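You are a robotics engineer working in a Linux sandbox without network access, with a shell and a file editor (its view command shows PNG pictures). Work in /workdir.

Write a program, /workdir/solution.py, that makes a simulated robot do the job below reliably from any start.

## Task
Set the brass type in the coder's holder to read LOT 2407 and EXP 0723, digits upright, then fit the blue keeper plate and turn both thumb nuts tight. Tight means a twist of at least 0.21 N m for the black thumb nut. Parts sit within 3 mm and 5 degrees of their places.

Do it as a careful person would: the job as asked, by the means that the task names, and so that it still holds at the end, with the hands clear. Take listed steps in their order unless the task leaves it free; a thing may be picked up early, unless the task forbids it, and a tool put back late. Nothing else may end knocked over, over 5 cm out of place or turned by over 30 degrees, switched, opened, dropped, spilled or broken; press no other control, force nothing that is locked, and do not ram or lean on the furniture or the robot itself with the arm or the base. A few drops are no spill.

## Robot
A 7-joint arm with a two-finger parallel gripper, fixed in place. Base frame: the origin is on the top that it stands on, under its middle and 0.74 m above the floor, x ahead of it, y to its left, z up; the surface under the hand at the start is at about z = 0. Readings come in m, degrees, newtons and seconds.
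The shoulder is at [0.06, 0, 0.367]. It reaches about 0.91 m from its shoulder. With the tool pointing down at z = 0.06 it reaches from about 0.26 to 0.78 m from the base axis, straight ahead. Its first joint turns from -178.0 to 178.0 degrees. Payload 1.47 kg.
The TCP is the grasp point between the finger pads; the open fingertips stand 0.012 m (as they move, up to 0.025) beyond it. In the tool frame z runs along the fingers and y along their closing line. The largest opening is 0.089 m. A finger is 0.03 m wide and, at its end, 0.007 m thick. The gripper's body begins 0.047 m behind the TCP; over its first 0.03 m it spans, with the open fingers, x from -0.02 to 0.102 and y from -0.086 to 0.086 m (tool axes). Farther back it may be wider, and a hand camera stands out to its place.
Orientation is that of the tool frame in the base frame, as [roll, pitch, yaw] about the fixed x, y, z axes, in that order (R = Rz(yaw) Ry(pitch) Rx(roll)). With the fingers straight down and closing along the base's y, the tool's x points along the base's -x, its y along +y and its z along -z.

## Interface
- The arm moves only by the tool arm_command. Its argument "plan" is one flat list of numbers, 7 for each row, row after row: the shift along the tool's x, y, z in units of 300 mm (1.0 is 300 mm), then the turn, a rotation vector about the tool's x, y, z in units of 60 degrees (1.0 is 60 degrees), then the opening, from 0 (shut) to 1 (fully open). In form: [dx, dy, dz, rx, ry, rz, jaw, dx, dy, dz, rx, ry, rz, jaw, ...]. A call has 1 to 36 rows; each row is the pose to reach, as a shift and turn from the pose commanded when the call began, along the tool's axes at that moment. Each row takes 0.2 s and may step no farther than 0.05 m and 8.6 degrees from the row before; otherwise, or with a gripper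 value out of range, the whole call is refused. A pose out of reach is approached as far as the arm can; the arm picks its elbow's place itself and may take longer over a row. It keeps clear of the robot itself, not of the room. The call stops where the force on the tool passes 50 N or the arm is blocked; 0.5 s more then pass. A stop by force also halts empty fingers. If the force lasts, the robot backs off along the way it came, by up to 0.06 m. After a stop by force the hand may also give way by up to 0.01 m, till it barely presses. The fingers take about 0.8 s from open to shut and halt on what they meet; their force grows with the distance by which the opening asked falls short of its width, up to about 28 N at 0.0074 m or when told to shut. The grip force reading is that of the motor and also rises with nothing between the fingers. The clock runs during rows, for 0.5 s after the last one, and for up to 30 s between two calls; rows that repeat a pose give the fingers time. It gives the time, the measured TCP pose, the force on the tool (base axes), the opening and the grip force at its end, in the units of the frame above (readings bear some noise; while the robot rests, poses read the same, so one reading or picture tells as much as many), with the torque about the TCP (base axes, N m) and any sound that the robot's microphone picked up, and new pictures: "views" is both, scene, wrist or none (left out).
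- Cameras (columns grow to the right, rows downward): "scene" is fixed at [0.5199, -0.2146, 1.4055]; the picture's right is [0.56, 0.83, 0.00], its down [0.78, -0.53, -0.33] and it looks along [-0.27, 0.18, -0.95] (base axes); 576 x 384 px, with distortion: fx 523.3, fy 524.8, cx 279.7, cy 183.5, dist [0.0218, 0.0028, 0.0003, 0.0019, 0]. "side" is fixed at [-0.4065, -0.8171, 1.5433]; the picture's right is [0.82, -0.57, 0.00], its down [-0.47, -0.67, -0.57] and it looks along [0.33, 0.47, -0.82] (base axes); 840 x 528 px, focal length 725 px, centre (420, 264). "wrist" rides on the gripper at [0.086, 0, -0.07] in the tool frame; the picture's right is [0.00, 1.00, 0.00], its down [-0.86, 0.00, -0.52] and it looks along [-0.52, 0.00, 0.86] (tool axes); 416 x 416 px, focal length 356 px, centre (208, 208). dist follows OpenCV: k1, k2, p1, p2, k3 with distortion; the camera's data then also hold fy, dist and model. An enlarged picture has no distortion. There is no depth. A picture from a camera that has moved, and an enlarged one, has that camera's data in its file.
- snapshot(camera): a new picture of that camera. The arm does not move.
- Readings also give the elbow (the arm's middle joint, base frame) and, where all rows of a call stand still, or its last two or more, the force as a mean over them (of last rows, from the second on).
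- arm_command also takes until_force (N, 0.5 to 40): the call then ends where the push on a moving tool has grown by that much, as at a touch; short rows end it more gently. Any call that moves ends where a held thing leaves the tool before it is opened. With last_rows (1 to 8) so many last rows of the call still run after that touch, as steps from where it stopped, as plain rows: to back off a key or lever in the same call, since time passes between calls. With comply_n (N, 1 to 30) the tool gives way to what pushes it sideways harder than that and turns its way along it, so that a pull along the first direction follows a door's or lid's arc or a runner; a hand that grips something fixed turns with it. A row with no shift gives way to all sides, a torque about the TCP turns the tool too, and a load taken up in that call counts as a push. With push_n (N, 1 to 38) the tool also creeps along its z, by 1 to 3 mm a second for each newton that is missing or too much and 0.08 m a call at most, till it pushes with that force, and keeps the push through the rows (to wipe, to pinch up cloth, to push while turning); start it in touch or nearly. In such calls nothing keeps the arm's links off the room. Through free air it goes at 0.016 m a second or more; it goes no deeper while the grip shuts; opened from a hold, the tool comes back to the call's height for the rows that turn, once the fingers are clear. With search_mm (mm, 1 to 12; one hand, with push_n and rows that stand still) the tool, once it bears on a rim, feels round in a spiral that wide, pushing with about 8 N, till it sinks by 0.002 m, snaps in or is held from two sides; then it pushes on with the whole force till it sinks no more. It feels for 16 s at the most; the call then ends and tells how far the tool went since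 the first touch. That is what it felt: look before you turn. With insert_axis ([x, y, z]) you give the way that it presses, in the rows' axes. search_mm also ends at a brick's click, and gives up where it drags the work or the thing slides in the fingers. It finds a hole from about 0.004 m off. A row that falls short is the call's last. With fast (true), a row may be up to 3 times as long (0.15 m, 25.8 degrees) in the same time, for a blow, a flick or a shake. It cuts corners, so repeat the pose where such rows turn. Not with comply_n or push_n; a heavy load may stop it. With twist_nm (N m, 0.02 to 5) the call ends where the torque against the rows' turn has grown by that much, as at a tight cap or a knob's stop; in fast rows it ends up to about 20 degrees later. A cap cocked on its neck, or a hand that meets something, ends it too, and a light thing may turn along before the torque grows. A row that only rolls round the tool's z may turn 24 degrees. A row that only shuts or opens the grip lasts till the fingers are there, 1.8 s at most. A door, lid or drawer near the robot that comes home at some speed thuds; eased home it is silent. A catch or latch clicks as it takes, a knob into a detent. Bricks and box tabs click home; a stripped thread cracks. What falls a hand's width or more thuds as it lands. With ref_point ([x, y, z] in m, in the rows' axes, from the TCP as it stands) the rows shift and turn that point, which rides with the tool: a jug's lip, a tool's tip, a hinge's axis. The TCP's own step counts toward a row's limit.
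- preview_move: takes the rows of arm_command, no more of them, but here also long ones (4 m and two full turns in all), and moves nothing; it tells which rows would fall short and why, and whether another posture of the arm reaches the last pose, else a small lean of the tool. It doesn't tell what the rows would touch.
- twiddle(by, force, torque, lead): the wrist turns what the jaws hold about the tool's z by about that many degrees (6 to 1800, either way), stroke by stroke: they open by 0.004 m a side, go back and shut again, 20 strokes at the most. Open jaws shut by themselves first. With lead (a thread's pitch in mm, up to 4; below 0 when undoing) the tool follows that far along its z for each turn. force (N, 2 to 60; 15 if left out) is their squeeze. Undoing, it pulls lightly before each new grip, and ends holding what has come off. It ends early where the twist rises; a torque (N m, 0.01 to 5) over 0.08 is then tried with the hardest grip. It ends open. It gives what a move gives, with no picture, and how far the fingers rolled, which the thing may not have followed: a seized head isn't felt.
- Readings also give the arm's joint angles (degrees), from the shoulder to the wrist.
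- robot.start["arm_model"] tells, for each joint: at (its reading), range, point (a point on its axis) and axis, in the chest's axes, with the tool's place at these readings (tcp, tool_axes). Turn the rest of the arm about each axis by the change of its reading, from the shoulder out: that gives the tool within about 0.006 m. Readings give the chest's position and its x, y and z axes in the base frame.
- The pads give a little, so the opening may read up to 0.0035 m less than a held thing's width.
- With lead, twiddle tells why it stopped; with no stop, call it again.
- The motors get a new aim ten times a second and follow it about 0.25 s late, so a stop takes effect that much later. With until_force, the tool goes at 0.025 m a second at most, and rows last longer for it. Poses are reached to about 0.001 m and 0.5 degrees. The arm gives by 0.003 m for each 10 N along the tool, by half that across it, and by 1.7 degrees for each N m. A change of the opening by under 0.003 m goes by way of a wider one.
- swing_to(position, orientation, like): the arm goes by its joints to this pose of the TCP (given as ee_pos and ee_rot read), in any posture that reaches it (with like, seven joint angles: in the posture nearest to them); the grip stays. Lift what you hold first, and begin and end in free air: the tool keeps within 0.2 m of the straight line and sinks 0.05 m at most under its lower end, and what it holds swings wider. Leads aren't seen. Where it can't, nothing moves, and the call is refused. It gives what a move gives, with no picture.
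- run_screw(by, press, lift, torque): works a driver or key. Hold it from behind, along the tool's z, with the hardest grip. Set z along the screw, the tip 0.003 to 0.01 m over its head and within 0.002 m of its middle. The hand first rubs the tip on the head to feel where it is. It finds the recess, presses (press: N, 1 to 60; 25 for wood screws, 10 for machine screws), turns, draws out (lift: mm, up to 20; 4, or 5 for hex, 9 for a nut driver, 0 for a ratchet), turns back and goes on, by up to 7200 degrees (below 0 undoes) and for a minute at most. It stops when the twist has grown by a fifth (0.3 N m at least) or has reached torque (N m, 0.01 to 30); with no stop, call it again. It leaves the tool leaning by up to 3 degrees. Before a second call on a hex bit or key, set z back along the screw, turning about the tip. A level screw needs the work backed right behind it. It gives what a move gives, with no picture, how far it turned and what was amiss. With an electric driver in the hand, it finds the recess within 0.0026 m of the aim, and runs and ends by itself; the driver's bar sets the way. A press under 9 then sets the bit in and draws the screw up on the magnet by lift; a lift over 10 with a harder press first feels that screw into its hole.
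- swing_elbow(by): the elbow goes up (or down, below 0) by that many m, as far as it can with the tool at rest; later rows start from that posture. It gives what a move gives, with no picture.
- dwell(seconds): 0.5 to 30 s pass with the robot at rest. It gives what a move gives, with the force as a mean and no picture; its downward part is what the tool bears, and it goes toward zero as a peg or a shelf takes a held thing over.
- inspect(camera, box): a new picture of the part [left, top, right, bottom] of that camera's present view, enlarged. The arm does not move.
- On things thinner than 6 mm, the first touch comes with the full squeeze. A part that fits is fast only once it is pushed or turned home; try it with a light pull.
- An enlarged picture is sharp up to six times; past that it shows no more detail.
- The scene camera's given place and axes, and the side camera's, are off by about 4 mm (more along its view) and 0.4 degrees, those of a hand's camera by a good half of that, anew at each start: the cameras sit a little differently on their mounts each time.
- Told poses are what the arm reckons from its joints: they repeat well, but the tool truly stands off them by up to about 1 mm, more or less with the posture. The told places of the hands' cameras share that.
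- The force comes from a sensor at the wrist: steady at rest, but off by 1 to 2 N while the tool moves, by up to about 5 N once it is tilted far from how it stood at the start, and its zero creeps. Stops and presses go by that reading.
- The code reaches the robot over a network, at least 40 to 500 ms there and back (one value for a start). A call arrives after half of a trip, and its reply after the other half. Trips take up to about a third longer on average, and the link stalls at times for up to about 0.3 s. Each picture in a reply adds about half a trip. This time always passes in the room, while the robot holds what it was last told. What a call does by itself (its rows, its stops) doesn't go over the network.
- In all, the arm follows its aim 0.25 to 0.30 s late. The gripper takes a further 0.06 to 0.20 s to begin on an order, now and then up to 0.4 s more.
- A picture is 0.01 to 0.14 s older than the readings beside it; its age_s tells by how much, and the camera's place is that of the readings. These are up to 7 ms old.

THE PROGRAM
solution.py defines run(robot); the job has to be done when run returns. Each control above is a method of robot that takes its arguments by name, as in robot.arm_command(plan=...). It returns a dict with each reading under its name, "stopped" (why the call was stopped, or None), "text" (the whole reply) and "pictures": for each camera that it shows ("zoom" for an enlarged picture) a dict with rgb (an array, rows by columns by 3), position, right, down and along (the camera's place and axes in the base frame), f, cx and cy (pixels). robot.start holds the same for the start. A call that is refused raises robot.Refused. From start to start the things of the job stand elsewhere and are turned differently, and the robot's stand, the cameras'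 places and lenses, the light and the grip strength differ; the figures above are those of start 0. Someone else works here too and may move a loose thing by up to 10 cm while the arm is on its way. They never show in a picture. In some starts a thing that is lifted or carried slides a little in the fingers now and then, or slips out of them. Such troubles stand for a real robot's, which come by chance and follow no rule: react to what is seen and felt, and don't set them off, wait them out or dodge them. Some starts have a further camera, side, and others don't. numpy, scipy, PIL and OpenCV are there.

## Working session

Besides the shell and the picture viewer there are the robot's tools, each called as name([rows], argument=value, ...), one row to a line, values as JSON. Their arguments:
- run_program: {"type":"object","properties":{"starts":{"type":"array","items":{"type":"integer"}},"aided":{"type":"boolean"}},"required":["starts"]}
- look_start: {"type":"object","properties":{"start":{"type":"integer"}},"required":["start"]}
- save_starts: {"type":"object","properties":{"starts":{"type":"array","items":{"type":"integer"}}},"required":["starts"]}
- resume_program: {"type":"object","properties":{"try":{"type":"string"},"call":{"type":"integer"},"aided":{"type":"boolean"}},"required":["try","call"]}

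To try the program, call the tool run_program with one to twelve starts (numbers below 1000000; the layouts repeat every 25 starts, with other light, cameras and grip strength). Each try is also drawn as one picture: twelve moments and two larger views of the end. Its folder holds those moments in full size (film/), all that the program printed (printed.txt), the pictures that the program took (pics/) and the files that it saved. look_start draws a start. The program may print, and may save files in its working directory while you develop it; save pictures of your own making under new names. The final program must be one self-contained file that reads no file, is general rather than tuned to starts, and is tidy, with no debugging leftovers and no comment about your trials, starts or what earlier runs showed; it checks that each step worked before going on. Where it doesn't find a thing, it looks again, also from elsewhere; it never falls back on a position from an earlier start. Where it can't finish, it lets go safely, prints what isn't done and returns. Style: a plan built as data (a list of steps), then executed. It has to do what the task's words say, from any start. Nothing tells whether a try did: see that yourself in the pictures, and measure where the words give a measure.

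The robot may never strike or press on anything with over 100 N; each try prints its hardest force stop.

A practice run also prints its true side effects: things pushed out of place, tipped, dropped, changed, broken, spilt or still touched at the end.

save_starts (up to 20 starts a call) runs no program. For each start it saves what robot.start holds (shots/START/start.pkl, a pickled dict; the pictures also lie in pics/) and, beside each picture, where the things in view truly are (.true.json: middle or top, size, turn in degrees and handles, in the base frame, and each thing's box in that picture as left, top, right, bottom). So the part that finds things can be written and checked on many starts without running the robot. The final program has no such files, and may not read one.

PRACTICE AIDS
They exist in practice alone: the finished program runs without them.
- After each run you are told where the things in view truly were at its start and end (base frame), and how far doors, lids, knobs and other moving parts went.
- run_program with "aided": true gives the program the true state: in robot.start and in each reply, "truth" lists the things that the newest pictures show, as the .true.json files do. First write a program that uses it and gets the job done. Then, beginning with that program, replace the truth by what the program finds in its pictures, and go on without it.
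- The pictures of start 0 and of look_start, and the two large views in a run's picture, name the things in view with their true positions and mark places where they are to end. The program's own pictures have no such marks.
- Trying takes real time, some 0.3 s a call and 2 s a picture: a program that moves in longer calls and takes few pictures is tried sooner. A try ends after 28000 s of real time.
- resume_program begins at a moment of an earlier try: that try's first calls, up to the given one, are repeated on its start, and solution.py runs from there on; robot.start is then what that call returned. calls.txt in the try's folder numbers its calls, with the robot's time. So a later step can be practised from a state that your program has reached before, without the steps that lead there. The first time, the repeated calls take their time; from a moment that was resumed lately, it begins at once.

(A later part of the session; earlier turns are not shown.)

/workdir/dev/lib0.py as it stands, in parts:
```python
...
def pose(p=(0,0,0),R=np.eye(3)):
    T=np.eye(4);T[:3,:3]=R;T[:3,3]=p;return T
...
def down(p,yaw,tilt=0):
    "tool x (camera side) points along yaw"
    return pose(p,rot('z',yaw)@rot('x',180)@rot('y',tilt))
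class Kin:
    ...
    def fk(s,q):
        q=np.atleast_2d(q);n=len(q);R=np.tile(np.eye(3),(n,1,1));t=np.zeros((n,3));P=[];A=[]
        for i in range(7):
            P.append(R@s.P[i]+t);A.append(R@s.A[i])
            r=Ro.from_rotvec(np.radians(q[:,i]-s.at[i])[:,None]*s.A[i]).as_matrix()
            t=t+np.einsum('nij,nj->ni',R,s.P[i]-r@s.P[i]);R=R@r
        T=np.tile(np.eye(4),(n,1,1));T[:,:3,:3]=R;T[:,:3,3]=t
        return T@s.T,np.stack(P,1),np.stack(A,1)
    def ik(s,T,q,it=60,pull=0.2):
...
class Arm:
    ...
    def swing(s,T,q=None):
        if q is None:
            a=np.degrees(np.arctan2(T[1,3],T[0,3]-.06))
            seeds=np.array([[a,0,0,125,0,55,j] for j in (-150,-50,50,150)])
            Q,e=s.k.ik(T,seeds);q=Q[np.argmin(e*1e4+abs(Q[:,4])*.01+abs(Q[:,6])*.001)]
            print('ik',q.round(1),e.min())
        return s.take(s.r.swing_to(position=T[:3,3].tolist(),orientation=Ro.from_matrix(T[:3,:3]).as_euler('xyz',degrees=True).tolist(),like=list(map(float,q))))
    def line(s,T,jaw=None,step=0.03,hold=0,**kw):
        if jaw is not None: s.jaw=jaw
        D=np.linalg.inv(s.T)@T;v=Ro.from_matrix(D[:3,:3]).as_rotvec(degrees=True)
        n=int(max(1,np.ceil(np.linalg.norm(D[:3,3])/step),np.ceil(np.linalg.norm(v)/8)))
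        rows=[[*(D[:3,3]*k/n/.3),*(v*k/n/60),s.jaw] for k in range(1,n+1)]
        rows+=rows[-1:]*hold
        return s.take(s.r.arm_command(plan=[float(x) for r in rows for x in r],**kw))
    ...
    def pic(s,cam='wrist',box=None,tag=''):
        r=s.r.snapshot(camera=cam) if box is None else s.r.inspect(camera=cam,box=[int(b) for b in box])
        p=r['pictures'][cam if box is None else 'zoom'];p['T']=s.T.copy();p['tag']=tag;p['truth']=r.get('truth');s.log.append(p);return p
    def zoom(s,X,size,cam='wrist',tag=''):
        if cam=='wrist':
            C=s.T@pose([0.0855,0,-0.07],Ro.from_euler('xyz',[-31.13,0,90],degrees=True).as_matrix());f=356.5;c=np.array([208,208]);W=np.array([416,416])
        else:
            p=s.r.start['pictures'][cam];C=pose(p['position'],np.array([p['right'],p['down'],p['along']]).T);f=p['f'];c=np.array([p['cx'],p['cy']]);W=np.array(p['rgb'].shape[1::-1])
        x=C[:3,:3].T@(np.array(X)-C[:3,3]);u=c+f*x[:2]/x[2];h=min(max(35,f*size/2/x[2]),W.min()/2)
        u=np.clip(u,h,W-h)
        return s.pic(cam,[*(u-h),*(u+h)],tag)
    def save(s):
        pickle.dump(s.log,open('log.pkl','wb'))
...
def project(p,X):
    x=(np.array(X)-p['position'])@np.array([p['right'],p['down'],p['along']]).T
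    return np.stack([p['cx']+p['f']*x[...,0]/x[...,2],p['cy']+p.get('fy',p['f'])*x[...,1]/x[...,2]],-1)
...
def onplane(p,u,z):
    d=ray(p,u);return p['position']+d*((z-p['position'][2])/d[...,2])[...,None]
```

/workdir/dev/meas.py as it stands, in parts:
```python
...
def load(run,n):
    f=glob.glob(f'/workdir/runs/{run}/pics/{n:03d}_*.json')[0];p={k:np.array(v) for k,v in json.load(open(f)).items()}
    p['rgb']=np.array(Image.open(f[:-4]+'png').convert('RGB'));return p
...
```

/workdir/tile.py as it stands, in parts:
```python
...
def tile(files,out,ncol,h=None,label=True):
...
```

```bash
cd /workdir; cat > dev/e2.py <<'E'
def run(robot):
    a=Arm(robot)
    a.line(pose(a.T[:3,3]*[1,1,0]+[0,0,0.40],a.T[:3,:3]))
    az=np.degrees(np.arctan2(a.T[1,3],a.T[0,3]-.06))
    A=[-90,-54,-18,18,54,90]
    if az>0:A=A[::-1]
    a.swing(down([.06+.3*np.cos(np.radians(az)),.3*np.sin(np.radians(az)),.45],az))
    seen=set()
    for az in A:
        T=down([0,0,0],az,43);c=np.array([.06+.32*np.cos(np.radians(az)),.32*np.sin(np.radians(az)),.62])
        T[:3,3]=c-T[:3,:3]@[.0855,0,-.07]
        a.swing(T)
        p=a.pic(tag='wide')
        for t in p['truth']:
            k=(t['name'],tuple(t['centre']));u=project(p,t['centre'])
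            if k in seen or abs(u[0]-208)>135 or 'lea' in t['name'] or 'tray' in t['name']:continue
            seen.add(k);a.zoom(t['centre'],0.22 if 'plate' in t['name'] else 0.05,tag=t['name'])
    a.zoom([0,0,.4],.9,'side','arm')
    a.log[-1]['q']=a.q
    a.save()
E
cat dev/lib0.py dev/e2.py | sed "s/print('ik',q.round(1),e.min())/pass/" > solution.py
```

```text
(no output)
```

run_program(starts=[16,18,3,9,22,5], aided=true)

```text
start 16: the program crashed; ended at 8 s after 7 calls; force stops 0; side effects: none; picture: runs/006_start16/film.png
truly, at the start (base frame, m): brass number zero middle [0.22, 0.135, 0.01], turned -125.0 degrees; brass number zero middle [0.195, 0.182, 0.018], turned 28.0 degrees; brass number two middle [0.647, -0.14, 0.018], turned -52.0 degrees; brass number two middle [0.4, 0.006, 0.022], turned -13.0 degrees; brass number three middle [0.435, 0.143, 0.018], turned -39.0 degrees; brass number four middle [0.529, -0.015, 0.018], turned 50.0 degrees; brass number seven middle [0.325, 0.24, 0.018], turned 16.0 degrees; brass number seven middle [0.488, -0.035, 0.018], turned -30.0 degrees; blue keeper plate middle [0.734, -0.418, 0.02], turned -32.0 degrees; black thumb nut middle [0.454, -0.309, 0.01], turned 169.0 degrees; black thumb nut middle [0.382, -0.331, 0.01], turned 32.0 degrees; brass number six middle [0.327, -0.075, 0.022], turned -45.0 degrees; brass number five middle [0.363, -0.038, 0.022], turned -50.0 degrees; brass number eight middle [0.294, -0.042, 0.022], turned -47.0 degrees; brass number one middle [0.368, 0.031, 0.022], turned -41.0 degrees; blue type tray middle [0.315, 0.011, 0.007], turned -45.0 degrees
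truly, at the end (base frame, m): brass number zero middle [0.22, 0.135, 0.01], turned -125.0 degrees; brass number zero middle [0.195, 0.182, 0.018], turned 28.0 degrees; brass number two middle [0.647, -0.14, 0.018], turned -52.0 degrees; brass number two middle [0.4, 0.006, 0.022], turned -13.0 degrees; brass number three middle [0.435, 0.143, 0.018], turned -39.0 degrees; brass number four middle [0.529, -0.015, 0.018], turned 50.0 degrees; brass number seven middle [0.325, 0.24, 0.018], turned 16.0 degrees; brass number seven middle [0.488, -0.035, 0.018], turned -30.0 degrees; blue keeper plate middle [0.734, -0.418, 0.02], turned -32.0 degrees; black thumb nut middle [0.454, -0.309, 0.01], turned 169.0 degrees; black thumb nut middle [0.382, -0.331, 0.01], turned 32.0 degrees
Traceback (most recent call last):
  File "solution.py", line 97, in run
    a.swing(T)
    ~~~~~~~^^^
  File "solution.py", line 50, in swing
    return s.take(s.r.swing_to(position=T[:3,3].tolist(),orientation=Ro.from_matrix(T[:3,:3]).as_euler('xyz',degrees=True).tolist(),like=list(map(float,q))))
                  ~~~~~~~~~~~~^^^^^^^^^^^^^^^^^^^^^^^^^^^^^^^^^^^^^^^^^^^^^^^^^^^^^^^^^^^^^^^^^^^^^^^^^^^^^^^^^^^^^^^^^^^^^^^^^^^^^^^^^^^^^^^^^^^^^^^^^^^^^^
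Refused: it found no way there; nothing moved

start 18: the program crashed; ended at 9 s after 9 calls; force stops 0; side effects: none; picture: runs/006_start18/film.png
truly, at the start (base frame, m): brass number zero middle [0.365, 0.091, 0.018], turned -77.0 degrees; brass number zero middle [0.433, 0.167, 0.018], turned -104.0 degrees; brass number two middle [0.434, 0.081, 0.018], turned 172.0 degrees; brass number two middle [0.346, 0.239, 0.018], turned -77.0 degrees; brass number three middle [0.34, 0.01, 0.018], turned 27.0 degrees; brass number four middle [0.16, 0.247, 0.018], turned -75.0 degrees; brass number seven middle [0.341, -0.102, 0.018], turned 21.0 degrees; brass number seven middle [0.387, 0.135, 0.018], turned -167.0 degrees; blue keeper plate middle [0.019, -0.324, 0.02], turned 164.0 degrees; black thumb nut middle [0.282, -0.35, 0.011], turned 162.0 degrees; black thumb nut middle [0.093, -0.445, 0.01], turned -14.0 degrees; leaflet middle [0.491, -0.174, 0.133], turned -94.0 degrees
truly, at the end (base frame, m): brass number zero middle [0.365, 0.091, 0.018], turned -77.0 degrees; brass number zero middle [0.433, 0.167, 0.018], turned -104.0 degrees; brass number two middle [0.434, 0.081, 0.018], turned 172.0 degrees; brass number two middle [0.346, 0.239, 0.018], turned -77.0 degrees; brass number three middle [0.34, 0.01, 0.018], turned 27.0 degrees; brass number four middle [0.16, 0.247, 0.018], turned -75.0 degrees; brass number seven middle [0.341, -0.102, 0.018], turned 21.0 degrees; brass number seven middle [0.387, 0.135, 0.018], turned -167.0 degrees; blue keeper plate middle [0.019, -0.324, 0.02], turned 164.0 degrees; black thumb nut middle [0.282, -0.35, 0.011], turned 162.0 degrees; black thumb nut middle [0.093,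 -0.445, 0.01], turned -14.0 degrees
Traceback (most recent call last):
  File "solution.py", line 97, in run
    a.swing(T)
    ~~~~~~~^^^
  File "solution.py", line 50, in swing
    return s.take(s.r.swing_to(position=T[:3,3].tolist(),orientation=Ro.from_matrix(T[:3,:3]).as_euler('xyz',degrees=True).tolist(),like=list(map(float,q))))
                  ~~~~~~~~~~~~^^^^^^^^^^^^^^^^^^^^^^^^^^^^^^^^^^^^^^^^^^^^^^^^^^^^^^^^^^^^^^^^^^^^^^^^^^^^^^^^^^^^^^^^^^^^^^^^^^^^^^^^^^^^^^^^^^^^^^^^^^^^^^
Refused: it found no way there; nothing moved

start 3: the program crashed; ended at 6 s after 3 calls; force stops 0; side effects: none; picture: runs/006_start3/film.png
truly, at the start (base frame, m): brass number zero middle [0.42, -0.168, 0.018], turned 158.0 degrees; brass number zero middle [0.111, 0.238, 0.018], turned 113.0 degrees; brass number two middle [0.418, 0.177, 0.018], turned 12.0 degrees; brass number two middle [0.169, 0.023, 0.018], turned -108.0 degrees; brass number three middle [0.356, 0.204, 0.022], turned -54.0 degrees; brass number four middle [0.31, 0.301, 0.018], turned 144.0 degrees; brass number seven middle [0.424, -0.019, 0.018], turned 178.0 degrees; brass number seven middle [0.156, -0.044, 0.018], turned -33.0 degrees; blue keeper plate middle [0.483, -0.453, 0.02], turned -173.0 degrees; black thumb nut middle [0.18, -0.445, 0.01], turned 30.0 degrees; black thumb nut middle [0.116, -0.298, 0.01], turned -149.0 degrees; leaflet middle [0.562, -0.134, 0.133], turned -88.0 degrees
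truly, at the end (base frame, m): brass number zero middle [0.42, -0.168, 0.018], turned 158.0 degrees; brass number zero middle [0.111, 0.238, 0.018], turned 113.0 degrees; brass number two middle [0.418, 0.177, 0.018], turned 12.0 degrees; brass number two middle [0.169, 0.023, 0.018], turned -108.0 degrees; brass number three middle [0.356, 0.204, 0.022], turned -54.0 degrees; brass number four middle [0.31, 0.301, 0.018], turned 144.0 degrees; brass number seven middle [0.424, -0.019, 0.018], turned 178.0 degrees; brass number seven middle [0.156, -0.044, 0.018], turned -33.0 degrees; blue keeper plate middle [0.483, -0.453, 0.02], turned -173.0 degrees; black thumb nut middle [0.18, -0.445, 0.01], turned 30.0 degrees; black thumb nut middle [0.116, -0.298, 0.01], turned -149.0 degrees; leaflet middle [0.562, -0.134, 0.133], turned -88.0 degrees
Traceback (most recent call last):
  File "solution.py", line 97, in run
    a.swing(T)
    ~~~~~~~^^^
  File "solution.py", line 50, in swing
    return s.take(s.r.swing_to(position=T[:3,3].tolist(),orientation=Ro.from_matrix(T[:3,:3]).as_euler('xyz',degrees=True).tolist(),like=list(map(float,q))))
                  ~~~~~~~~~~~~^^^^^^^^^^^^^^^^^^^^^^^^^^^^^^^^^^^^^^^^^^^^^^^^^^^^^^^^^^^^^^^^^^^^^^^^^^^^^^^^^^^^^^^^^^^^^^^^^^^^^^^^^^^^^^^^^^^^^^^^^^^^^^
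Refused: it found no way there; nothing moved

start 9: the program crashed; ended at 5 s after 3 calls; force stops 0; side effects: none; picture: runs/006_start9/film.png
truly, at the start (base frame, m): brass number zero middle [0.647, 0.172, 0.022], turned -65.0 degrees; brass number zero middle [0.563, -0.017, 0.018], turned -121.0 degrees; brass number two middle [0.658, 0.448, 0.018], turned -125.0 degrees; brass number two middle [0.603, 0.177, 0.022], turned 84.0 degrees; brass number three middle [0.477, 0.236, 0.018], turned -94.0 degrees; brass number four middle [0.852, 0.255, 0.018], turned 36.0 degrees; brass number seven middle [0.648, 0.093, 0.018], turned -153.0 degrees; brass number seven middle [0.574, 0.053, 0.018], turned 151.0 degrees; blue keeper plate middle [0.326, -0.274, 0.02], turned 16.0 degrees; black thumb nut middle [0.172, -0.007, 0.01], turned -106.0 degrees; black thumb nut middle [0.257, -0.123, 0.01], turned -60.0 degrees; leaflet middle [0.658, -0.123, 0.133], turned -138.0 degrees
truly, at the end (base frame, m): brass number zero middle [0.647, 0.172, 0.022], turned -65.0 degrees; brass number zero middle [0.563, -0.017, 0.018], turned -121.0 degrees; brass number two middle [0.658, 0.448, 0.018], turned -125.0 degrees; brass number two middle [0.603, 0.177, 0.022], turned 84.0 degrees; brass number three middle [0.477, 0.236, 0.018], turned -94.0 degrees; brass number four middle [0.852, 0.255, 0.018], turned 36.0 degrees; brass number seven middle [0.648, 0.093, 0.018], turned -153.0 degrees; brass number seven middle [0.574, 0.053, 0.018], turned 151.0 degrees; blue keeper plate middle [0.326, -0.274, 0.02], turned 16.0 degrees; black thumb nut middle [0.172, -0.007, 0.01], turned -106.0 degrees; black thumb nut middle [0.257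, -0.123, 0.01], turned -60.0 degrees
Traceback (most recent call last):
  File "solution.py", line 97, in run
    a.swing(T)
    ~~~~~~~^^^
  File "solution.py", line 50, in swing
    return s.take(s.r.swing_to(position=T[:3,3].tolist(),orientation=Ro.from_matrix(T[:3,:3]).as_euler('xyz',degrees=True).tolist(),like=list(map(float,q))))
                  ~~~~~~~~~~~~^^^^^^^^^^^^^^^^^^^^^^^^^^^^^^^^^^^^^^^^^^^^^^^^^^^^^^^^^^^^^^^^^^^^^^^^^^^^^^^^^^^^^^^^^^^^^^^^^^^^^^^^^^^^^^^^^^^^^^^^^^^^^^
Refused: it found no way there; nothing moved

start 22: the program crashed; ended at 14 s after 22 calls; force stops 0; side effects: none; picture: runs/006_start22/film.png
truly, at the start (base frame, m): brass number zero middle [0.433, 0.702, 0.018], turned 99.0 degrees; brass number zero middle [0.192, 0.672, 0.018], turned -110.0 degrees; brass number two middle [0.151, 0.536, 0.022], turned -123.0 degrees; brass number two middle [0.34, 0.514, 0.018], turned 113.0 degrees; brass number three middle [0.52, 0.585, 0.018], turned 138.0 degrees; brass number four middle [0.395, 0.327, 0.018], turned -33.0 degrees; brass number seven middle [0.196, 0.502, 0.022], turned 178.0 degrees; brass number seven middle [0.383, 0.444, 0.018], turned 21.0 degrees; blue keeper plate middle [0.33, -0.109, 0.02], turned -127.0 degrees; black thumb nut middle [0.301, 0.072, 0.01], turned -180.0 degrees; black thumb nut middle [0.397, 0.275, 0.01], turned 126.0 degrees; brass number six middle [0.131, 0.462, 0.022], turned -103.0 degrees; brass number eight middle [0.142, 0.507, 0.022], turned -104.0 degrees; brass number five middle [0.182, 0.451, 0.022], turned -108.0 degrees; blue type tray middle [0.198, 0.518, 0.007], turned -103.0 degrees; brass number one middle [0.243, 0.484, 0.022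], turned -99.0 degrees
truly, at the end (base frame, m): brass number zero middle [0.433, 0.702, 0.018], turned 99.0 degrees; brass number zero middle [0.192, 0.672, 0.018], turned -110.0 degrees; brass number two middle [0.151, 0.536, 0.022], turned -123.0 degrees; brass number two middle [0.34, 0.514, 0.018], turned 113.0 degrees; brass number three middle [0.52, 0.585, 0.018], turned 138.0 degrees; brass number four middle [0.395, 0.327, 0.018], turned -33.0 degrees; brass number seven middle [0.196, 0.502, 0.022], turned 178.0 degrees; brass number seven middle [0.383, 0.444, 0.018], turned 21.0 degrees; blue keeper plate middle [0.33, -0.109, 0.02], turned -127.0 degrees; black thumb nut middle [0.301, 0.072, 0.01], turned -180.0 degrees; black thumb nut middle [0.397, 0.275, 0.01], turned 126.0 degrees
Traceback (most recent call last):
  File "solution.py", line 97, in run
    a.swing(T)
    ~~~~~~~^^^
  File "solution.py", line 50, in swing
    return s.take(s.r.swing_to(position=T[:3,3].tolist(),orientation=Ro.from_matrix(T[:3,:3]).as_euler('xyz',degrees=True).tolist(),like=list(map(float,q))))
                  ~~~~~~~~~~~~^^^^^^^^^^^^^^^^^^^^^^^^^^^^^^^^^^^^^^^^^^^^^^^^^^^^^^^^^^^^^^^^^^^^^^^^^^^^^^^^^^^^^^^^^^^^^^^^^^^^^^^^^^^^^^^^^^^^^^^^^^^^^^
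Refused: it found no way there; nothing moved

start 5: the program crashed; ended at 9 s after 9 calls; force stops 0; side effects: none; picture: runs/006_start5/film.png
truly, at the start (base frame, m): brass number zero middle [0.737, -0.337, 0.018], turned 45.0 degrees; brass number zero middle [0.441, -0.324, 0.022], turned 105.0 degrees; brass number two middle [0.67, -0.146, 0.018], turned 16.0 degrees; brass number two middle [0.498, -0.421, 0.018], turned 73.0 degrees; brass number three middle [0.547, -0.428, 0.018], turned 97.0 degrees; brass number four middle [0.262, -0.408, 0.018], turned -107.0 degrees; brass number seven middle [0.597, -0.13, 0.018], turned 37.0 degrees; brass number seven middle [0.354, -0.386, 0.018], turned -118.0 degrees; blue keeper plate middle [-0.001, -0.318, 0.02], turned -42.0 degrees; black thumb nut middle [0.202, -0.019, 0.01], turned 52.0 degrees; black thumb nut middle [0.127, -0.194, 0.01], turned 69.0 degrees; leaflet middle [0.233, -0.56, 0.133], turned 180.0 degrees; brass number five middle [0.462, -0.269, 0.022], turned 177.0 degrees; brass number six middle [0.46, -0.217, 0.022], turned -178.0 degrees; brass number one middle [0.51, -0.319, 0.022], turned -174.0 degrees; brass number eight middle [0.506, -0.215, 0.022], turned -180.0 degrees
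truly, at the end (base frame, m): brass number zero middle [0.737, -0.337, 0.018], turned 45.0 degrees; brass number zero middle [0.441, -0.324, 0.022], turned 105.0 degrees; brass number two middle [0.67, -0.146, 0.018], turned 16.0 degrees; brass number two middle [0.498, -0.421, 0.018], turned 73.0 degrees; brass number three middle [0.547, -0.428, 0.018], turned 97.0 degrees; brass number four middle [0.262, -0.408, 0.018], turned -107.0 degrees; brass number seven middle [0.597, -0.13, 0.018], turned 37.0 degrees; brass number seven middle [0.354, -0.386, 0.018], turned -118.0 degrees; blue keeper plate middle [-0.001, -0.318, 0.02], turned -42.0 degrees; black thumb nut middle [0.202, -0.019, 0.01], turned 52.0 degrees; black thumb nut middle [0.127, -0.194, 0.01], turned 69.0 degrees
Traceback (most recent call last):
  File "solution.py", line 97, in run
    a.swing(T)
    ~~~~~~~^^^
  File "solution.py", line 50, in swing
    return s.take(s.r.swing_to(position=T[:3,3].tolist(),orientation=Ro.from_matrix(T[:3,:3]).as_euler('xyz',degrees=True).tolist(),like=list(map(float,q))))
                  ~~~~~~~~~~~~^^^^^^^^^^^^^^^^^^^^^^^^^^^^^^^^^^^^^^^^^^^^^^^^^^^^^^^^^^^^^^^^^^^^^^^^^^^^^^^^^^^^^^^^^^^^^^^^^^^^^^^^^^^^^^^^^^^^^^^^^^^^^^
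Refused: it found no way there; nothing moved
```

```bash
cd /workdir; cat runs/006_start22/calls.txt | grep -v insp; cat runs/006_start3/calls.txt; python3 - <<'E'
import sys;sys.path.insert(0,'dev')
from lib0 import *
k=Kin(pickle.load(open('shots/3/start.pkl','rb')))
for az in [-90,-54,-18,18,54,90]:
    T=down([0,0,0],az,43);c=np.array([.06+.32*np.cos(np.radians(az)),.32*np.sin(np.radians(az)),.62])
    T[:3,3]=c-T[:3,:3]@[.0855,0,-.07]
    a=np.degrees(np.arctan2(T[1,3],T[0,3]-.06))
    seeds=np.array([[a,0,0,125,0,55,j] for j in (-150,-50,50,150)])
    Q,e=k.ik(T,seeds);q=Q[np.argmin(e*1e4+abs(Q[:,4])*.01+abs(Q[:,6])*.001)];print(T[:3,3],q.round(),e.min())
E
```

```text
1 1.6 s arm_command
2 4.1 s swing_to
3 5.7 s swing_to
4 5.8 s snapshot
8 8.3 s swing_to
9 8.5 s snapshot
17 11.8 s swing_to
18 11.9 s snapshot
20 13.9 s swing_to
21 14.1 s snapshot
1 1.1 s arm_command
2 5.0 s swing_to
[ 0.06   -0.3052  0.5105] [-85. -68.  -3. 152.  -6.  53.   5.] 1.430824081471052e-16
[ 0.2394 -0.2469  0.5105] [-49. -68.  -3. 152.  -6.  53.   5.] 8.342492219585501e-17
[ 0.3503 -0.0943  0.5105] [-13. -68.  -3. 152.  -6.  53.   5.] 2.203535993062225e-16
[0.3503 0.0943 0.5105] [ 13. -68.   3. 152.   6.  53.  -5.] 1.419101256915816e-16
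[0.2394 0.2469 0.5105] [ 49. -68.   3. 152.   6.  53.  -5.] 2.772320528435945e-16
[0.06   0.3052 0.5105] [ 85. -68.   3. 152.   6.  53.  -5.] 6.632740745016248e-17
```

```bash
mkdir -p /workdir/src; cd /workdir; cat > src/a_head.py <<'E'
"""Set the type in the carton coder, fit the keeper plate and tighten both thumb nuts.

Everything is found with the wrist camera. Lengths are in metres, angles in degrees,
and poses are 4 x 4 matrices in the base frame.
"""
import itertools

import cv2
import numpy as np
from scipy import ndimage
from scipy.optimize import least_squares
from scipy.spatial.transform import Rotation

E
cat > src/b_geom.py <<'E'

# ------------------------------------------------------------------ geometry

UP = np.array([0.0, 0.0, 1.0])


def pose(position=(0, 0, 0), rotation=np.eye(3)):
    result = np.eye(4)
    result[:3, :3], result[:3, 3] = rotation, position
    return result


def turn(axis, degrees):
    return pose(rotation=Rotation.from_euler(axis, degrees, degrees=True).as_matrix())


def shift(x=0.0, y=0.0, z=0.0):
    return pose((x, y, z))


def flat(x, y, z, yaw):
    return shift(x, y, z) @ turn("z", yaw)


def nudge(values):
    """A pose from a shift and a rotation vector in radians."""
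    return pose(values[:3], Rotation.from_rotvec(values[3:6]).as_matrix())


def inverse(frame):
    return np.linalg.inv(frame)


def apply(frame, points):
    return np.asarray(points) @ frame[:3, :3].T + frame[:3, 3]


def unit(vectors):
    return vectors / np.maximum(np.linalg.norm(vectors, axis=-1, keepdims=True), 1e-12)


def yaw_of(frame):
    return np.degrees(np.arctan2(frame[1, 0], frame[0, 0]))


def lean_of(frame):
    return np.degrees(np.arccos(np.clip(frame[2, 2], -1, 1)))


def wrap(degrees):
    return (degrees + 180) % 360 - 180


def apart(a, b):
    """Level distance between two poses."""
    return np.linalg.norm(a[:2, 3] - b[:2, 3])


def difference(a, b):
    """Distance and angle between two poses."""
    step = inverse(a) @ b
    return np.linalg.norm(step[:3, 3]), np.degrees(Rotation.from_matrix(step[:3, :3]).magnitude())


def box(x, y, z, frame=np.eye(4)):
    """A box from its spans in a frame: its pose, with the half sizes in the last row."""
    spans = np.array([x, y, z], float)
    result = frame @ pose(spans.mean(1))
    result[3, :3] = np.abs(spans[:, 1] - spans[:, 0]) / 2
    return result


def moved(frame, boxes):
    result = np.array(boxes, float)
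    result[..., :3, :] = frame[:3, :3] @ result[..., :3, :]
    result[..., :3, 3] += frame[:3, 3]
    return result


def corners(boxes):
    signs = np.array(list(itertools.product((-1, 1), repeat=3)))
    local = signs * boxes[..., None, 3, :3]
    return local @ np.swapaxes(boxes[..., :3, :3], -1, -2) + boxes[..., None, :3, 3]


def point_gaps(points, boxes):
    """Distance of every point from every box."""
    local = np.einsum("pbi,bij->pbj", points[:, None] - boxes[:, :3, 3], boxes[:, :3, :3])
    return np.linalg.norm(np.maximum(np.abs(local) - boxes[:, 3, :3], 0), axis=-1)


def box_gap(first, second, enough=0.05):
    """Smallest gap between two sets of boxes, by separating axes; below 0 they overlap."""
    reach = np.linalg.norm(first[:, 3, :3], axis=1)
    i, j = np.nonzero(point_gaps(first[:, :3, 3], second) - reach[:, None] < enough)
    if not len(i):
        return enough
    a, b = first[i], second[j]
    along_a, along_b = np.swapaxes(a[:, :3, :3], 1, 2), np.swapaxes(b[:, :3, :3], 1, 2)
    crossed = np.cross(along_a[:, :, None], along_b[:, None]).reshape(-1, 9, 3)
    axes = unit(np.concatenate([along_a, along_b, crossed], axis=1))
    gaps = np.abs(np.einsum("nki,ni->nk", axes, a[:, :3, 3] - b[:, :3, 3]))
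    for part in (a, b):
        gaps -= np.einsum("nkj,nj->nk", np.abs(axes @ part[:, :3, :3]), part[:, 3, :3])
    gaps[np.linalg.norm(axes, axis=2) < 0.5] = -np.inf
    return min(enough, gaps.max(1).min())

E
cat > src/c_kin.py <<'E'

# ------------------------------------------------------------------ the robot's shape

FULL_OPENING = 0.089
FINGER_HALF_WIDTH = 0.015
STAND = np.array([box((-0.142, 0.142), (-0.137, 0.217), (0.068, 0.101)),
                  box((-0.085, 0.085), (-0.085, 0.085), (0.0, 0.07)),
                  box((-0.135, -0.07), (0.135, 0.2), (0.1, 1.4))])
COLUMN = np.array([box((0.0, 0.12), (-0.06, 0.06), (0.1, 0.42), shift(0.06) @ turn("z", a) @ shift(-0.06))
                   for a in (0, 45)])


def fingertip(opening):
    """How far the fingertips stand beyond the TCP; the fingers swing on 55 mm links."""
    return np.sqrt(0.055 ** 2 - (opening / 2 - 0.009) ** 2) - 0.0301


def hand_boxes(opening):
    """The gripper and its camera in the tool frame; the first two boxes are the fingertips."""
    tip, half, wide = fingertip(opening), opening / 2, FINGER_HALF_WIDTH
    sides = [((-wide, wide), (half, half + 0.0068), (tip - 0.018, tip)),
             ((-wide, wide), (half, half + 0.012), (tip - 0.04, tip - 0.018)),
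             ((-0.017, 0.017), (half, half + 0.024), (tip - 0.055, tip - 0.037)),
             ((-0.017, 0.017), (0.0, half + 0.042), (-0.1, tip - 0.052))]
    fingers = [box(x, np.multiply(y, side), z) for x, y, z in sides for side in (-1, 1)]
    return np.array(fingers + [box((-0.024, 0.024), (-0.052, 0.052), (-0.09, -0.05)),
                               box((-0.04, 0.04), (-0.055, 0.055), (-0.175, -0.085)),
                               box((-0.062, -0.03), (-0.02, 0.02), (-0.135, -0.085)),
                               box((0.03, 0.1), (-0.008, 0.008), (-0.135, -0.075)),
                               box((0.072, 0.113), (-0.015, 0.015), (-0.107, -0.06))])


class Kinematics:
    """The arm's joints, from the model that the robot gives at the start."""

    def __init__(self, start):
        model, chest = start["arm_model"], np.array(start["chest position"])
        self.points = np.array(model["point"]) + chest
        self.axes = unit(np.array(model["axis"]))
        self.given = np.array(model["at"])
        self.low, self.high = np.array(model["range"]).T
        self.tool = pose(np.array(model["tcp"]) + chest,
                         Rotation.from_matrix(np.array(model["tool_axes"]).T).as_matrix())
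        self.crosses = np.cross(np.eye(3)[None], self.axes[:, None])
        self.hub = self.points[0, :2]

    def forward(self, joints):
        """Tool poses, joint points and joint axes for rows of joint angles."""
        angles = np.radians(np.atleast_2d(joints) - self.given)[..., None, None]
        frame = np.tile(np.eye(4), (len(angles), 1, 1))
        step, points, axes = frame.copy(), [], []
        for i, cross in enumerate(self.crosses):
            points.append(frame[:, :3, :3] @ self.points[i] + frame[:, :3, 3])
            axes.append(frame[:, :3, :3] @ self.axes[i])
            step[:, :3, :3] = np.eye(3) + np.sin(angles[:, i]) * cross + (1 - np.cos(angles[:, i])) * (cross @ cross)
            step[:, :3, 3] = self.points[i] - step[:, :3, :3] @ self.points[i]
            frame = frame @ step
        return frame @ self.tool, np.stack(points, 1), np.stack(axes, 1)

    def solve(self, targets, seeds, rounds=30):
        """Joint angles for the targets near the seeds, and which of them are good."""
        joints = np.array(seeds, float)
        swivel = joints[:, 2].copy()
        for k in range(rounds):
            tools, points, axes = self.forward(joints)
            twist = Rotation.from_matrix(targets[..., :3, :3] @ np.swapaxes(tools[:, :3, :3], 1, 2)).as_rotvec()
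            error = np.hstack([targets[..., :3, 3] - tools[:, :3, 3], 0.3 * twist])
            slopes = np.concatenate([np.cross(axes, tools[:, None, :3, 3] - points), 0.3 * axes], axis=2)
            step = np.zeros_like(joints)
            step[:, 2] = np.radians(swivel - joints[:, 2]) * (0.5 if k < rounds - 5 else 0)
            rest = error - np.einsum("nji,nj->ni", slopes, step)
            normal = np.swapaxes(slopes, 1, 2) @ slopes + 1e-4 * np.eye(6)
            step += (slopes @ np.linalg.solve(normal, rest[..., None]))[..., 0]
            joints += np.degrees(step / np.maximum(1, np.abs(step).max(1, keepdims=True) / 0.4))
            joints[:, 1::2] = np.clip(joints[:, 1::2], [self.low[1] + 4, 32, self.low[5] + 8], self.high[1::2] - 3)
        joints[:, ::2] = wrap(joints[:, ::2])
        inside = (joints[:, ::2] > self.low[::2] + 3) & (joints[:, ::2] < self.high[::2] - 3)
        return joints, (np.linalg.norm(error, axis=1) < 3e-4) & inside.all(1)

    def postures(self, targets):
        """For each target, the postures with the elbow up that reach it."""
        targets = np.asarray(targets)
        shapes = np.array([[0, 15, swivel, 120, wrist, 40, 0] for swivel, wrist in
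                           ((0, 0), (20, 0), (-20, 0), (0, 110), (0, -110))], float)
        seeds = np.tile(shapes, (len(targets), 1))
        goals = np.repeat(targets, len(shapes), axis=0)
        wrists = goals[:, :2, 3] - 0.2 * goals[:, :2, 2] - self.hub
        seeds[:, 0] = np.degrees(np.arctan2(wrists[:, 1], wrists[:, 0])) - 0.8 * seeds[:, 2]
        roll = np.swapaxes(self.forward(seeds)[0][:, :3, :3], 1, 2) @ goals[:, :3, :3]
        seeds[:, 6] = np.degrees(np.arctan2(roll[:, 1, 0] - roll[:, 0, 1], roll[:, 0, 0] + roll[:, 1, 1]))
        joints, good = self.solve(goals, seeds)
        good &= (np.abs(joints[:, 0]) < 135) & (np.abs(joints[:, 2]) < 60)
        return [group[ok] for group, ok in zip(joints.reshape(len(targets), -1, 7), good.reshape(len(targets), -1))]

    def balls(self, joints):
        """Tool poses, and balls (middles, radii) round the elbow, the forearm and the wrist."""
        tools, points, axes = self.forward(joints)
        elbow, wrist, across, hand = points[:, 3], points[:, 5], axes[:, 5], tools[:, :3, 2]
        flange = tools[:, :3, 3] - 0.15 * hand
        middles = [points[:, 2] - 0.13 * axes[:, 2], points[:, 2], elbow, wrist - 0.27 * axes[:, 4],
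                   wrist - 0.18 * axes[:, 4], wrist - 0.09 * axes[:, 4] + 0.03 * across, wrist + 0.05 * across,
                   wrist, flange - 0.1 * hand, flange - 0.05 * hand]
        radii = np.array([0.07, 0.085, 0.115, 0.085, 0.065, 0.07, 0.065, 0.06, 0.06, 0.052])
        return tools, np.stack(middles, 1), radii

E
cat > dev/ov.py <<'E'
from meas import load,project,Image,pickle
import sys;sys.path.insert(0,'/workdir');from tile import tile
exec(''.join(open(f'/workdir/src/{n}.py').read() for n in ('a_head','b_geom','c_kin')))
def drawbox(im,p,B,col=(255,0,0)):
    for C in corners(B):
        u=project(p,C)
        for i in range(8):
            for b in (1,2,4):
                if not i&b: cv2.line(im,tuple(u[i].astype(int)),tuple(u[i|b].astype(int)),col,1,cv2.LINE_AA)
if __name__=='__main__':
    ims=[]
    for n,yaw,w in ((33,204,.089),(45,114,.02)):
        p=load('005_start1',n);im=p['rgb'].copy();T=flat(.45,-.45,.15,yaw)@turn('x',180)
        drawbox(im,p,moved(T,hand_boxes(w)));ims.append(cv2.resize(im[100:500,200:600],None,fx=2,fy=2,interpolation=cv2.INTER_CUBIC))
    for s,cam in ((0,'side'),(3,'side'),(10,'scene'),(18,'scene')):
        d=pickle.load(open(f'/workdir/shots/{s}/start.pkl','rb'));p=d['pictures'][cam];im=p['rgb'].copy();k=Kinematics(d)
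        T,M,r=k.balls(d['joint angles'])
        for m,rr in zip(M[0],r):
            cv2.circle(im,tuple(project(p,m).astype(int)),int(rr*p['f']/((m-p['position'])@p['along'])),(255,0,0),1,cv2.LINE_AA)
        drawbox(im,p,STAND,(0,200,0));drawbox(im,p,COLUMN,(0,0,255))
        ims.append(cv2.resize(im,(800,520)))
    A=np.hstack(ims[:2]);B=np.vstack([np.hstack(ims[2:4]),np.hstack(ims[4:6])])
    Image.fromarray(np.vstack([A,B])).save('/workdir/pics/t.png')
E
cd dev; python3 ov.py
```

```text
(no output)
```

View /workdir/pics/t.png

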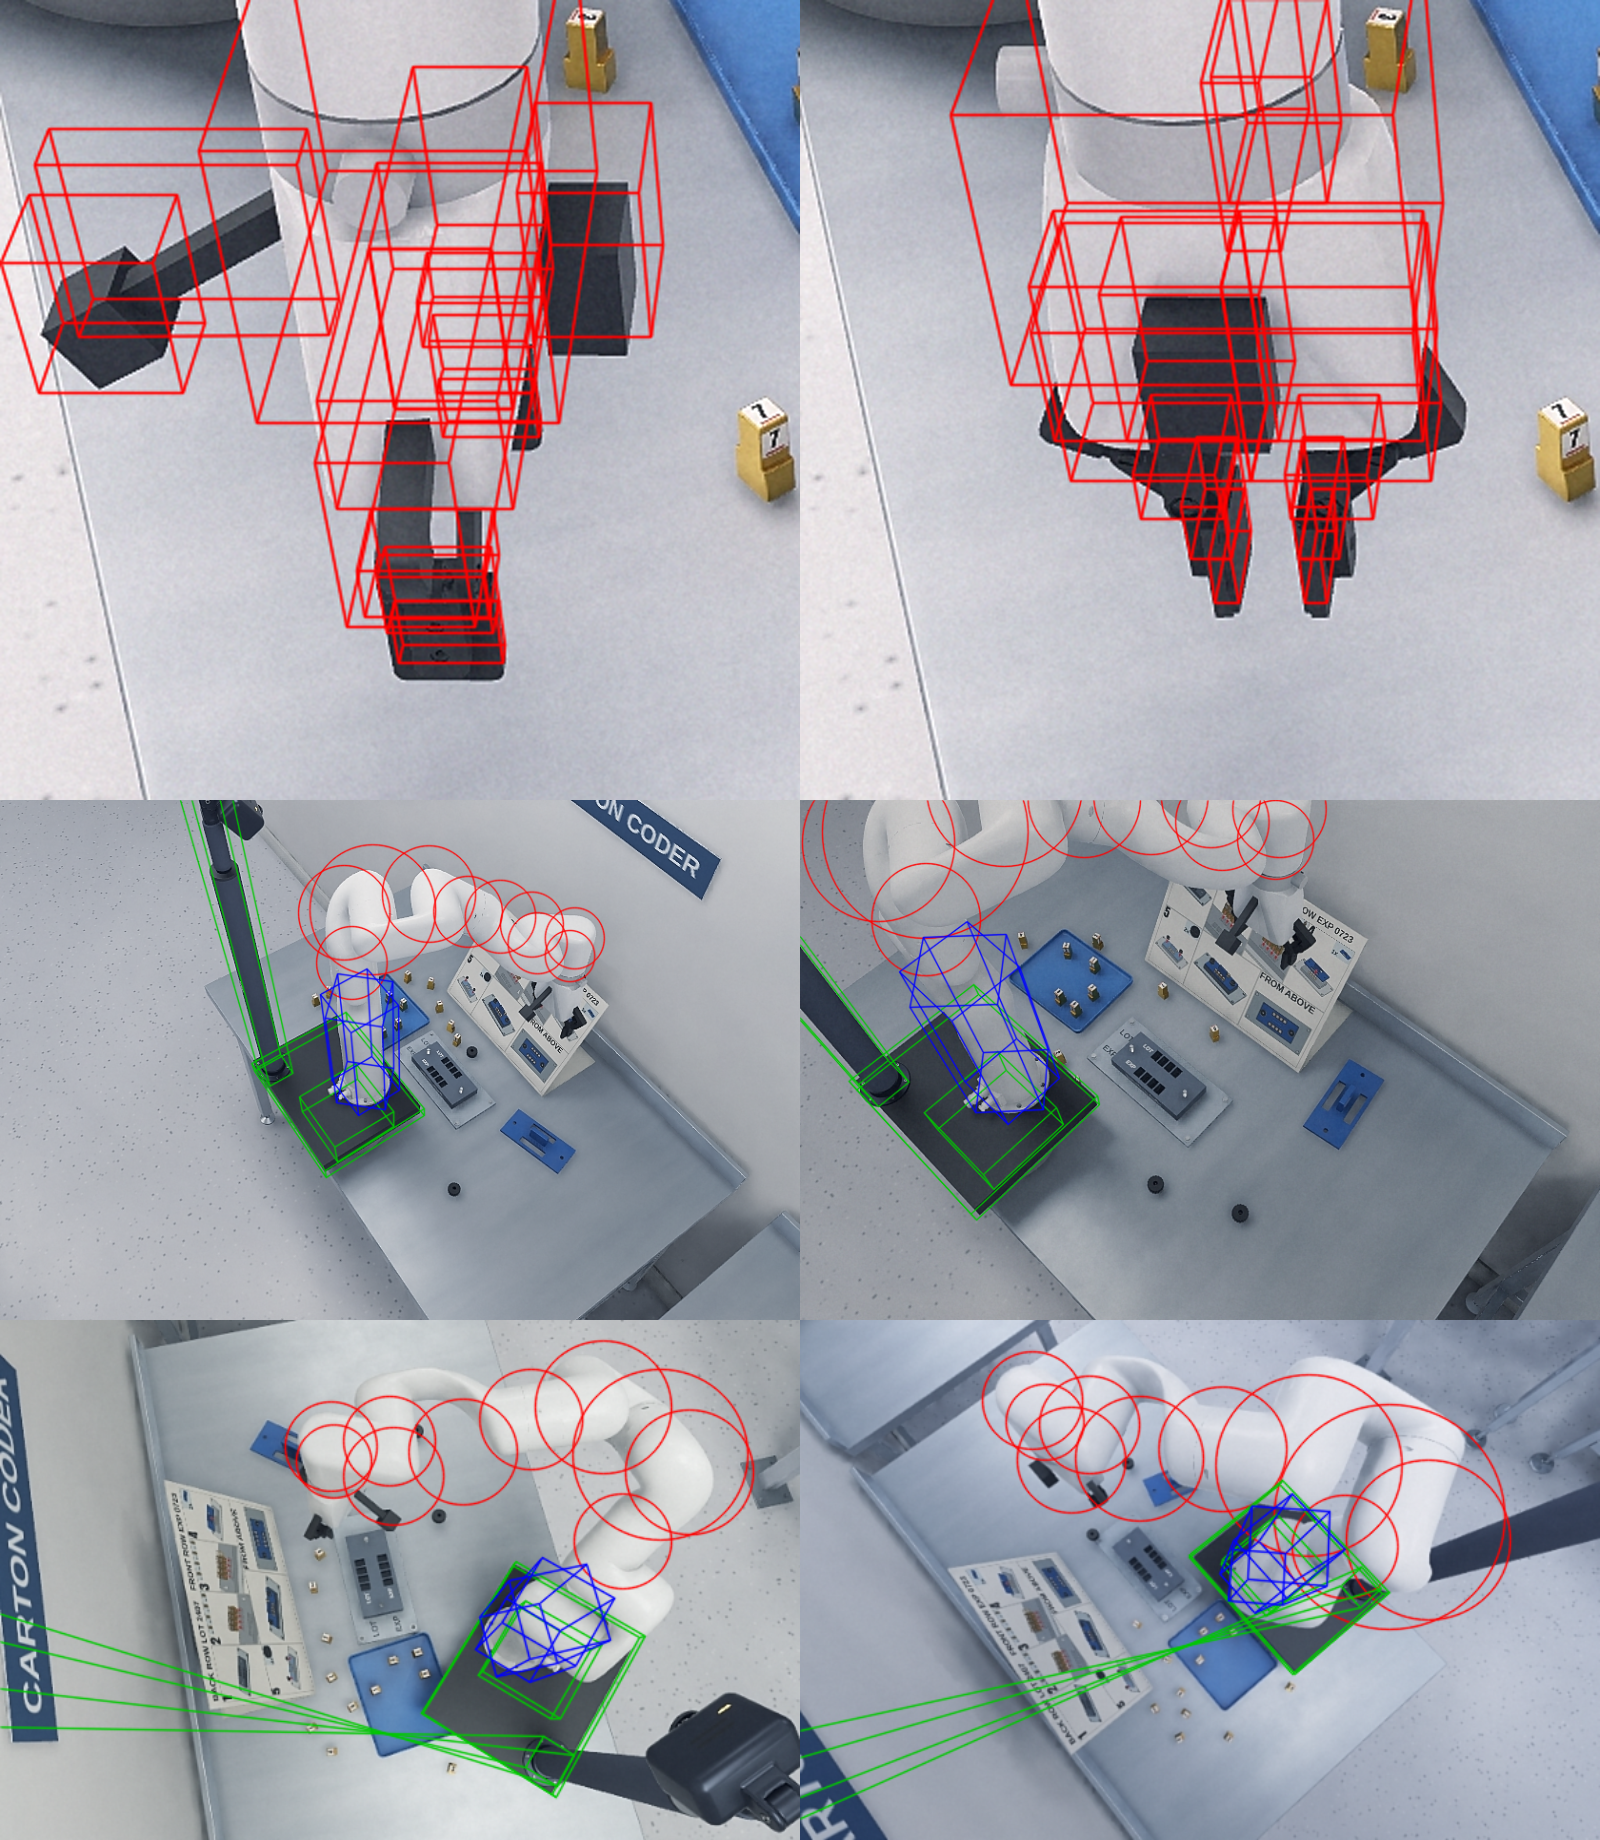

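```bash
cd /workdir; python3 - <<'E'
s=open('src/c_kin.py').read()
s=s.replace("(0.0, half + 0.042), (-0.1, tip - 0.052))]","(0.0, 0.053 + 0.38 * opening), (-0.1, tip - 0.054))]")
s=s.replace("box((-0.04, 0.04), (-0.055, 0.055), (-0.175, -0.085))","box((-0.04, 0.04), (-0.058, 0.058), (-0.175, -0.085))")
s=s.replace("box((-0.062, -0.03), (-0.02, 0.02), (-0.135, -0.085))","box((-0.058, -0.03), (-0.02, 0.02), (-0.125, -0.082))")
s=s.replace("box((0.03, 0.1), (-0.008, 0.008), (-0.135, -0.075))","box((0.03, 0.1), (-0.006, 0.006), (-0.125, -0.08))")
s=s.replace("box((0.072, 0.113), (-0.015, 0.015), (-0.107, -0.06))","box((0.072, 0.11), (-0.015, 0.015), (-0.102, -0.06))")
s=s.replace("wrist - 0.18 * axes[:, 4], wrist - 0.09 * axes[:, 4] + 0.03 * across, wrist + 0.05 * across,","wrist - 0.18 * axes[:, 4] - 0.02 * across, wrist - 0.08 * axes[:, 4] - 0.065 * across, wrist - 0.05 * across,")
s=s.replace("[0.07, 0.085, 0.115, 0.085, 0.065, 0.07, 0.065, 0.06, 0.06, 0.052]","[0.07, 0.085, 0.115, 0.085, 0.065, 0.06, 0.06, 0.06, 0.06, 0.052]")
open('src/c_kin.py','w').write(s)
s=open('dev/e2.py').read()
s=s.replace("A=[-90,-54,-18,18,54,90]","A=[-90,-60,-30,0,30,60,90]")
s=s.replace("    a.swing(down([.06+.3*np.cos(np.radians(az)),.3*np.sin(np.radians(az)),.45],az))\n","")
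s=s.replace("T=down([0,0,0],az,43);c=np.array([.06+.32*np.cos(np.radians(az)),.32*np.sin(np.radians(az)),.62])","T=down([0,0,0],az+192,16);c=np.array([.06+.26*np.cos(np.radians(az)),.26*np.sin(np.radians(az)),.62])")
s=s.replace("        a.swing(T)\n","        try: a.swing(T)\n        except robot.Refused as e: print(az,e);continue\n")
open('dev/e2.py','w').write(s)
E
cat dev/lib0.py dev/e2.py | sed "s/print('ik',q.round(1),e.min())/pass/" > solution.py; cd dev; python3 ov.py; python3 - <<'E'
from meas import *
k=Kin(pickle.load(open('../shots/3/start.pkl','rb')))
az=0;T=down([0,0,0],az+192,16);c=np.array([.06+.26,0,.62]);T[:3,3]=c-T[:3,:3]@[.0855,0,-.07]
Q,e=k.ik(T,np.array([[0,0,0,125,0,55,j] for j in (-150,-50,50,150)]));print(T[:3,3],Q.round(),e,k.fk(Q)[1][:,6])
p=load('005_start1',33);print(onplane(p,[[215,100],[245,110],[275,113],[305,110],[193,80]],0))
im=Image.open('../pics/t.png');im.crop((0,1320,1600,1840)).resize((1000,325)).save('../pics/t.png')
E
```

```text
[0.3815 0.0131 0.5291] [[  33.  -14.  -23.   95.   -6.  114. -174.]
 [  33.  -14.  -23.   95.   -6.  114. -174.]
 [   4.  -13.    0.   95.   -2.  114.  172.]
 [   4.  -13.    0.   95.   -2.  114.  172.]] [0.0471 0.0471 0.     0.    ] [[0.4218 0.0217 0.6731]
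 [0.4218 0.0217 0.6731]
 [0.4218 0.0217 0.6732]
 [0.4218 0.0217 0.6732]]
[[-0.0149 -0.1128  0.    ]
 [ 0.0214 -0.1149  0.    ]
 [ 0.0501 -0.1076  0.    ]
 [ 0.0728 -0.0921  0.    ]
 [-0.0563 -0.0934  0.    ]]
```

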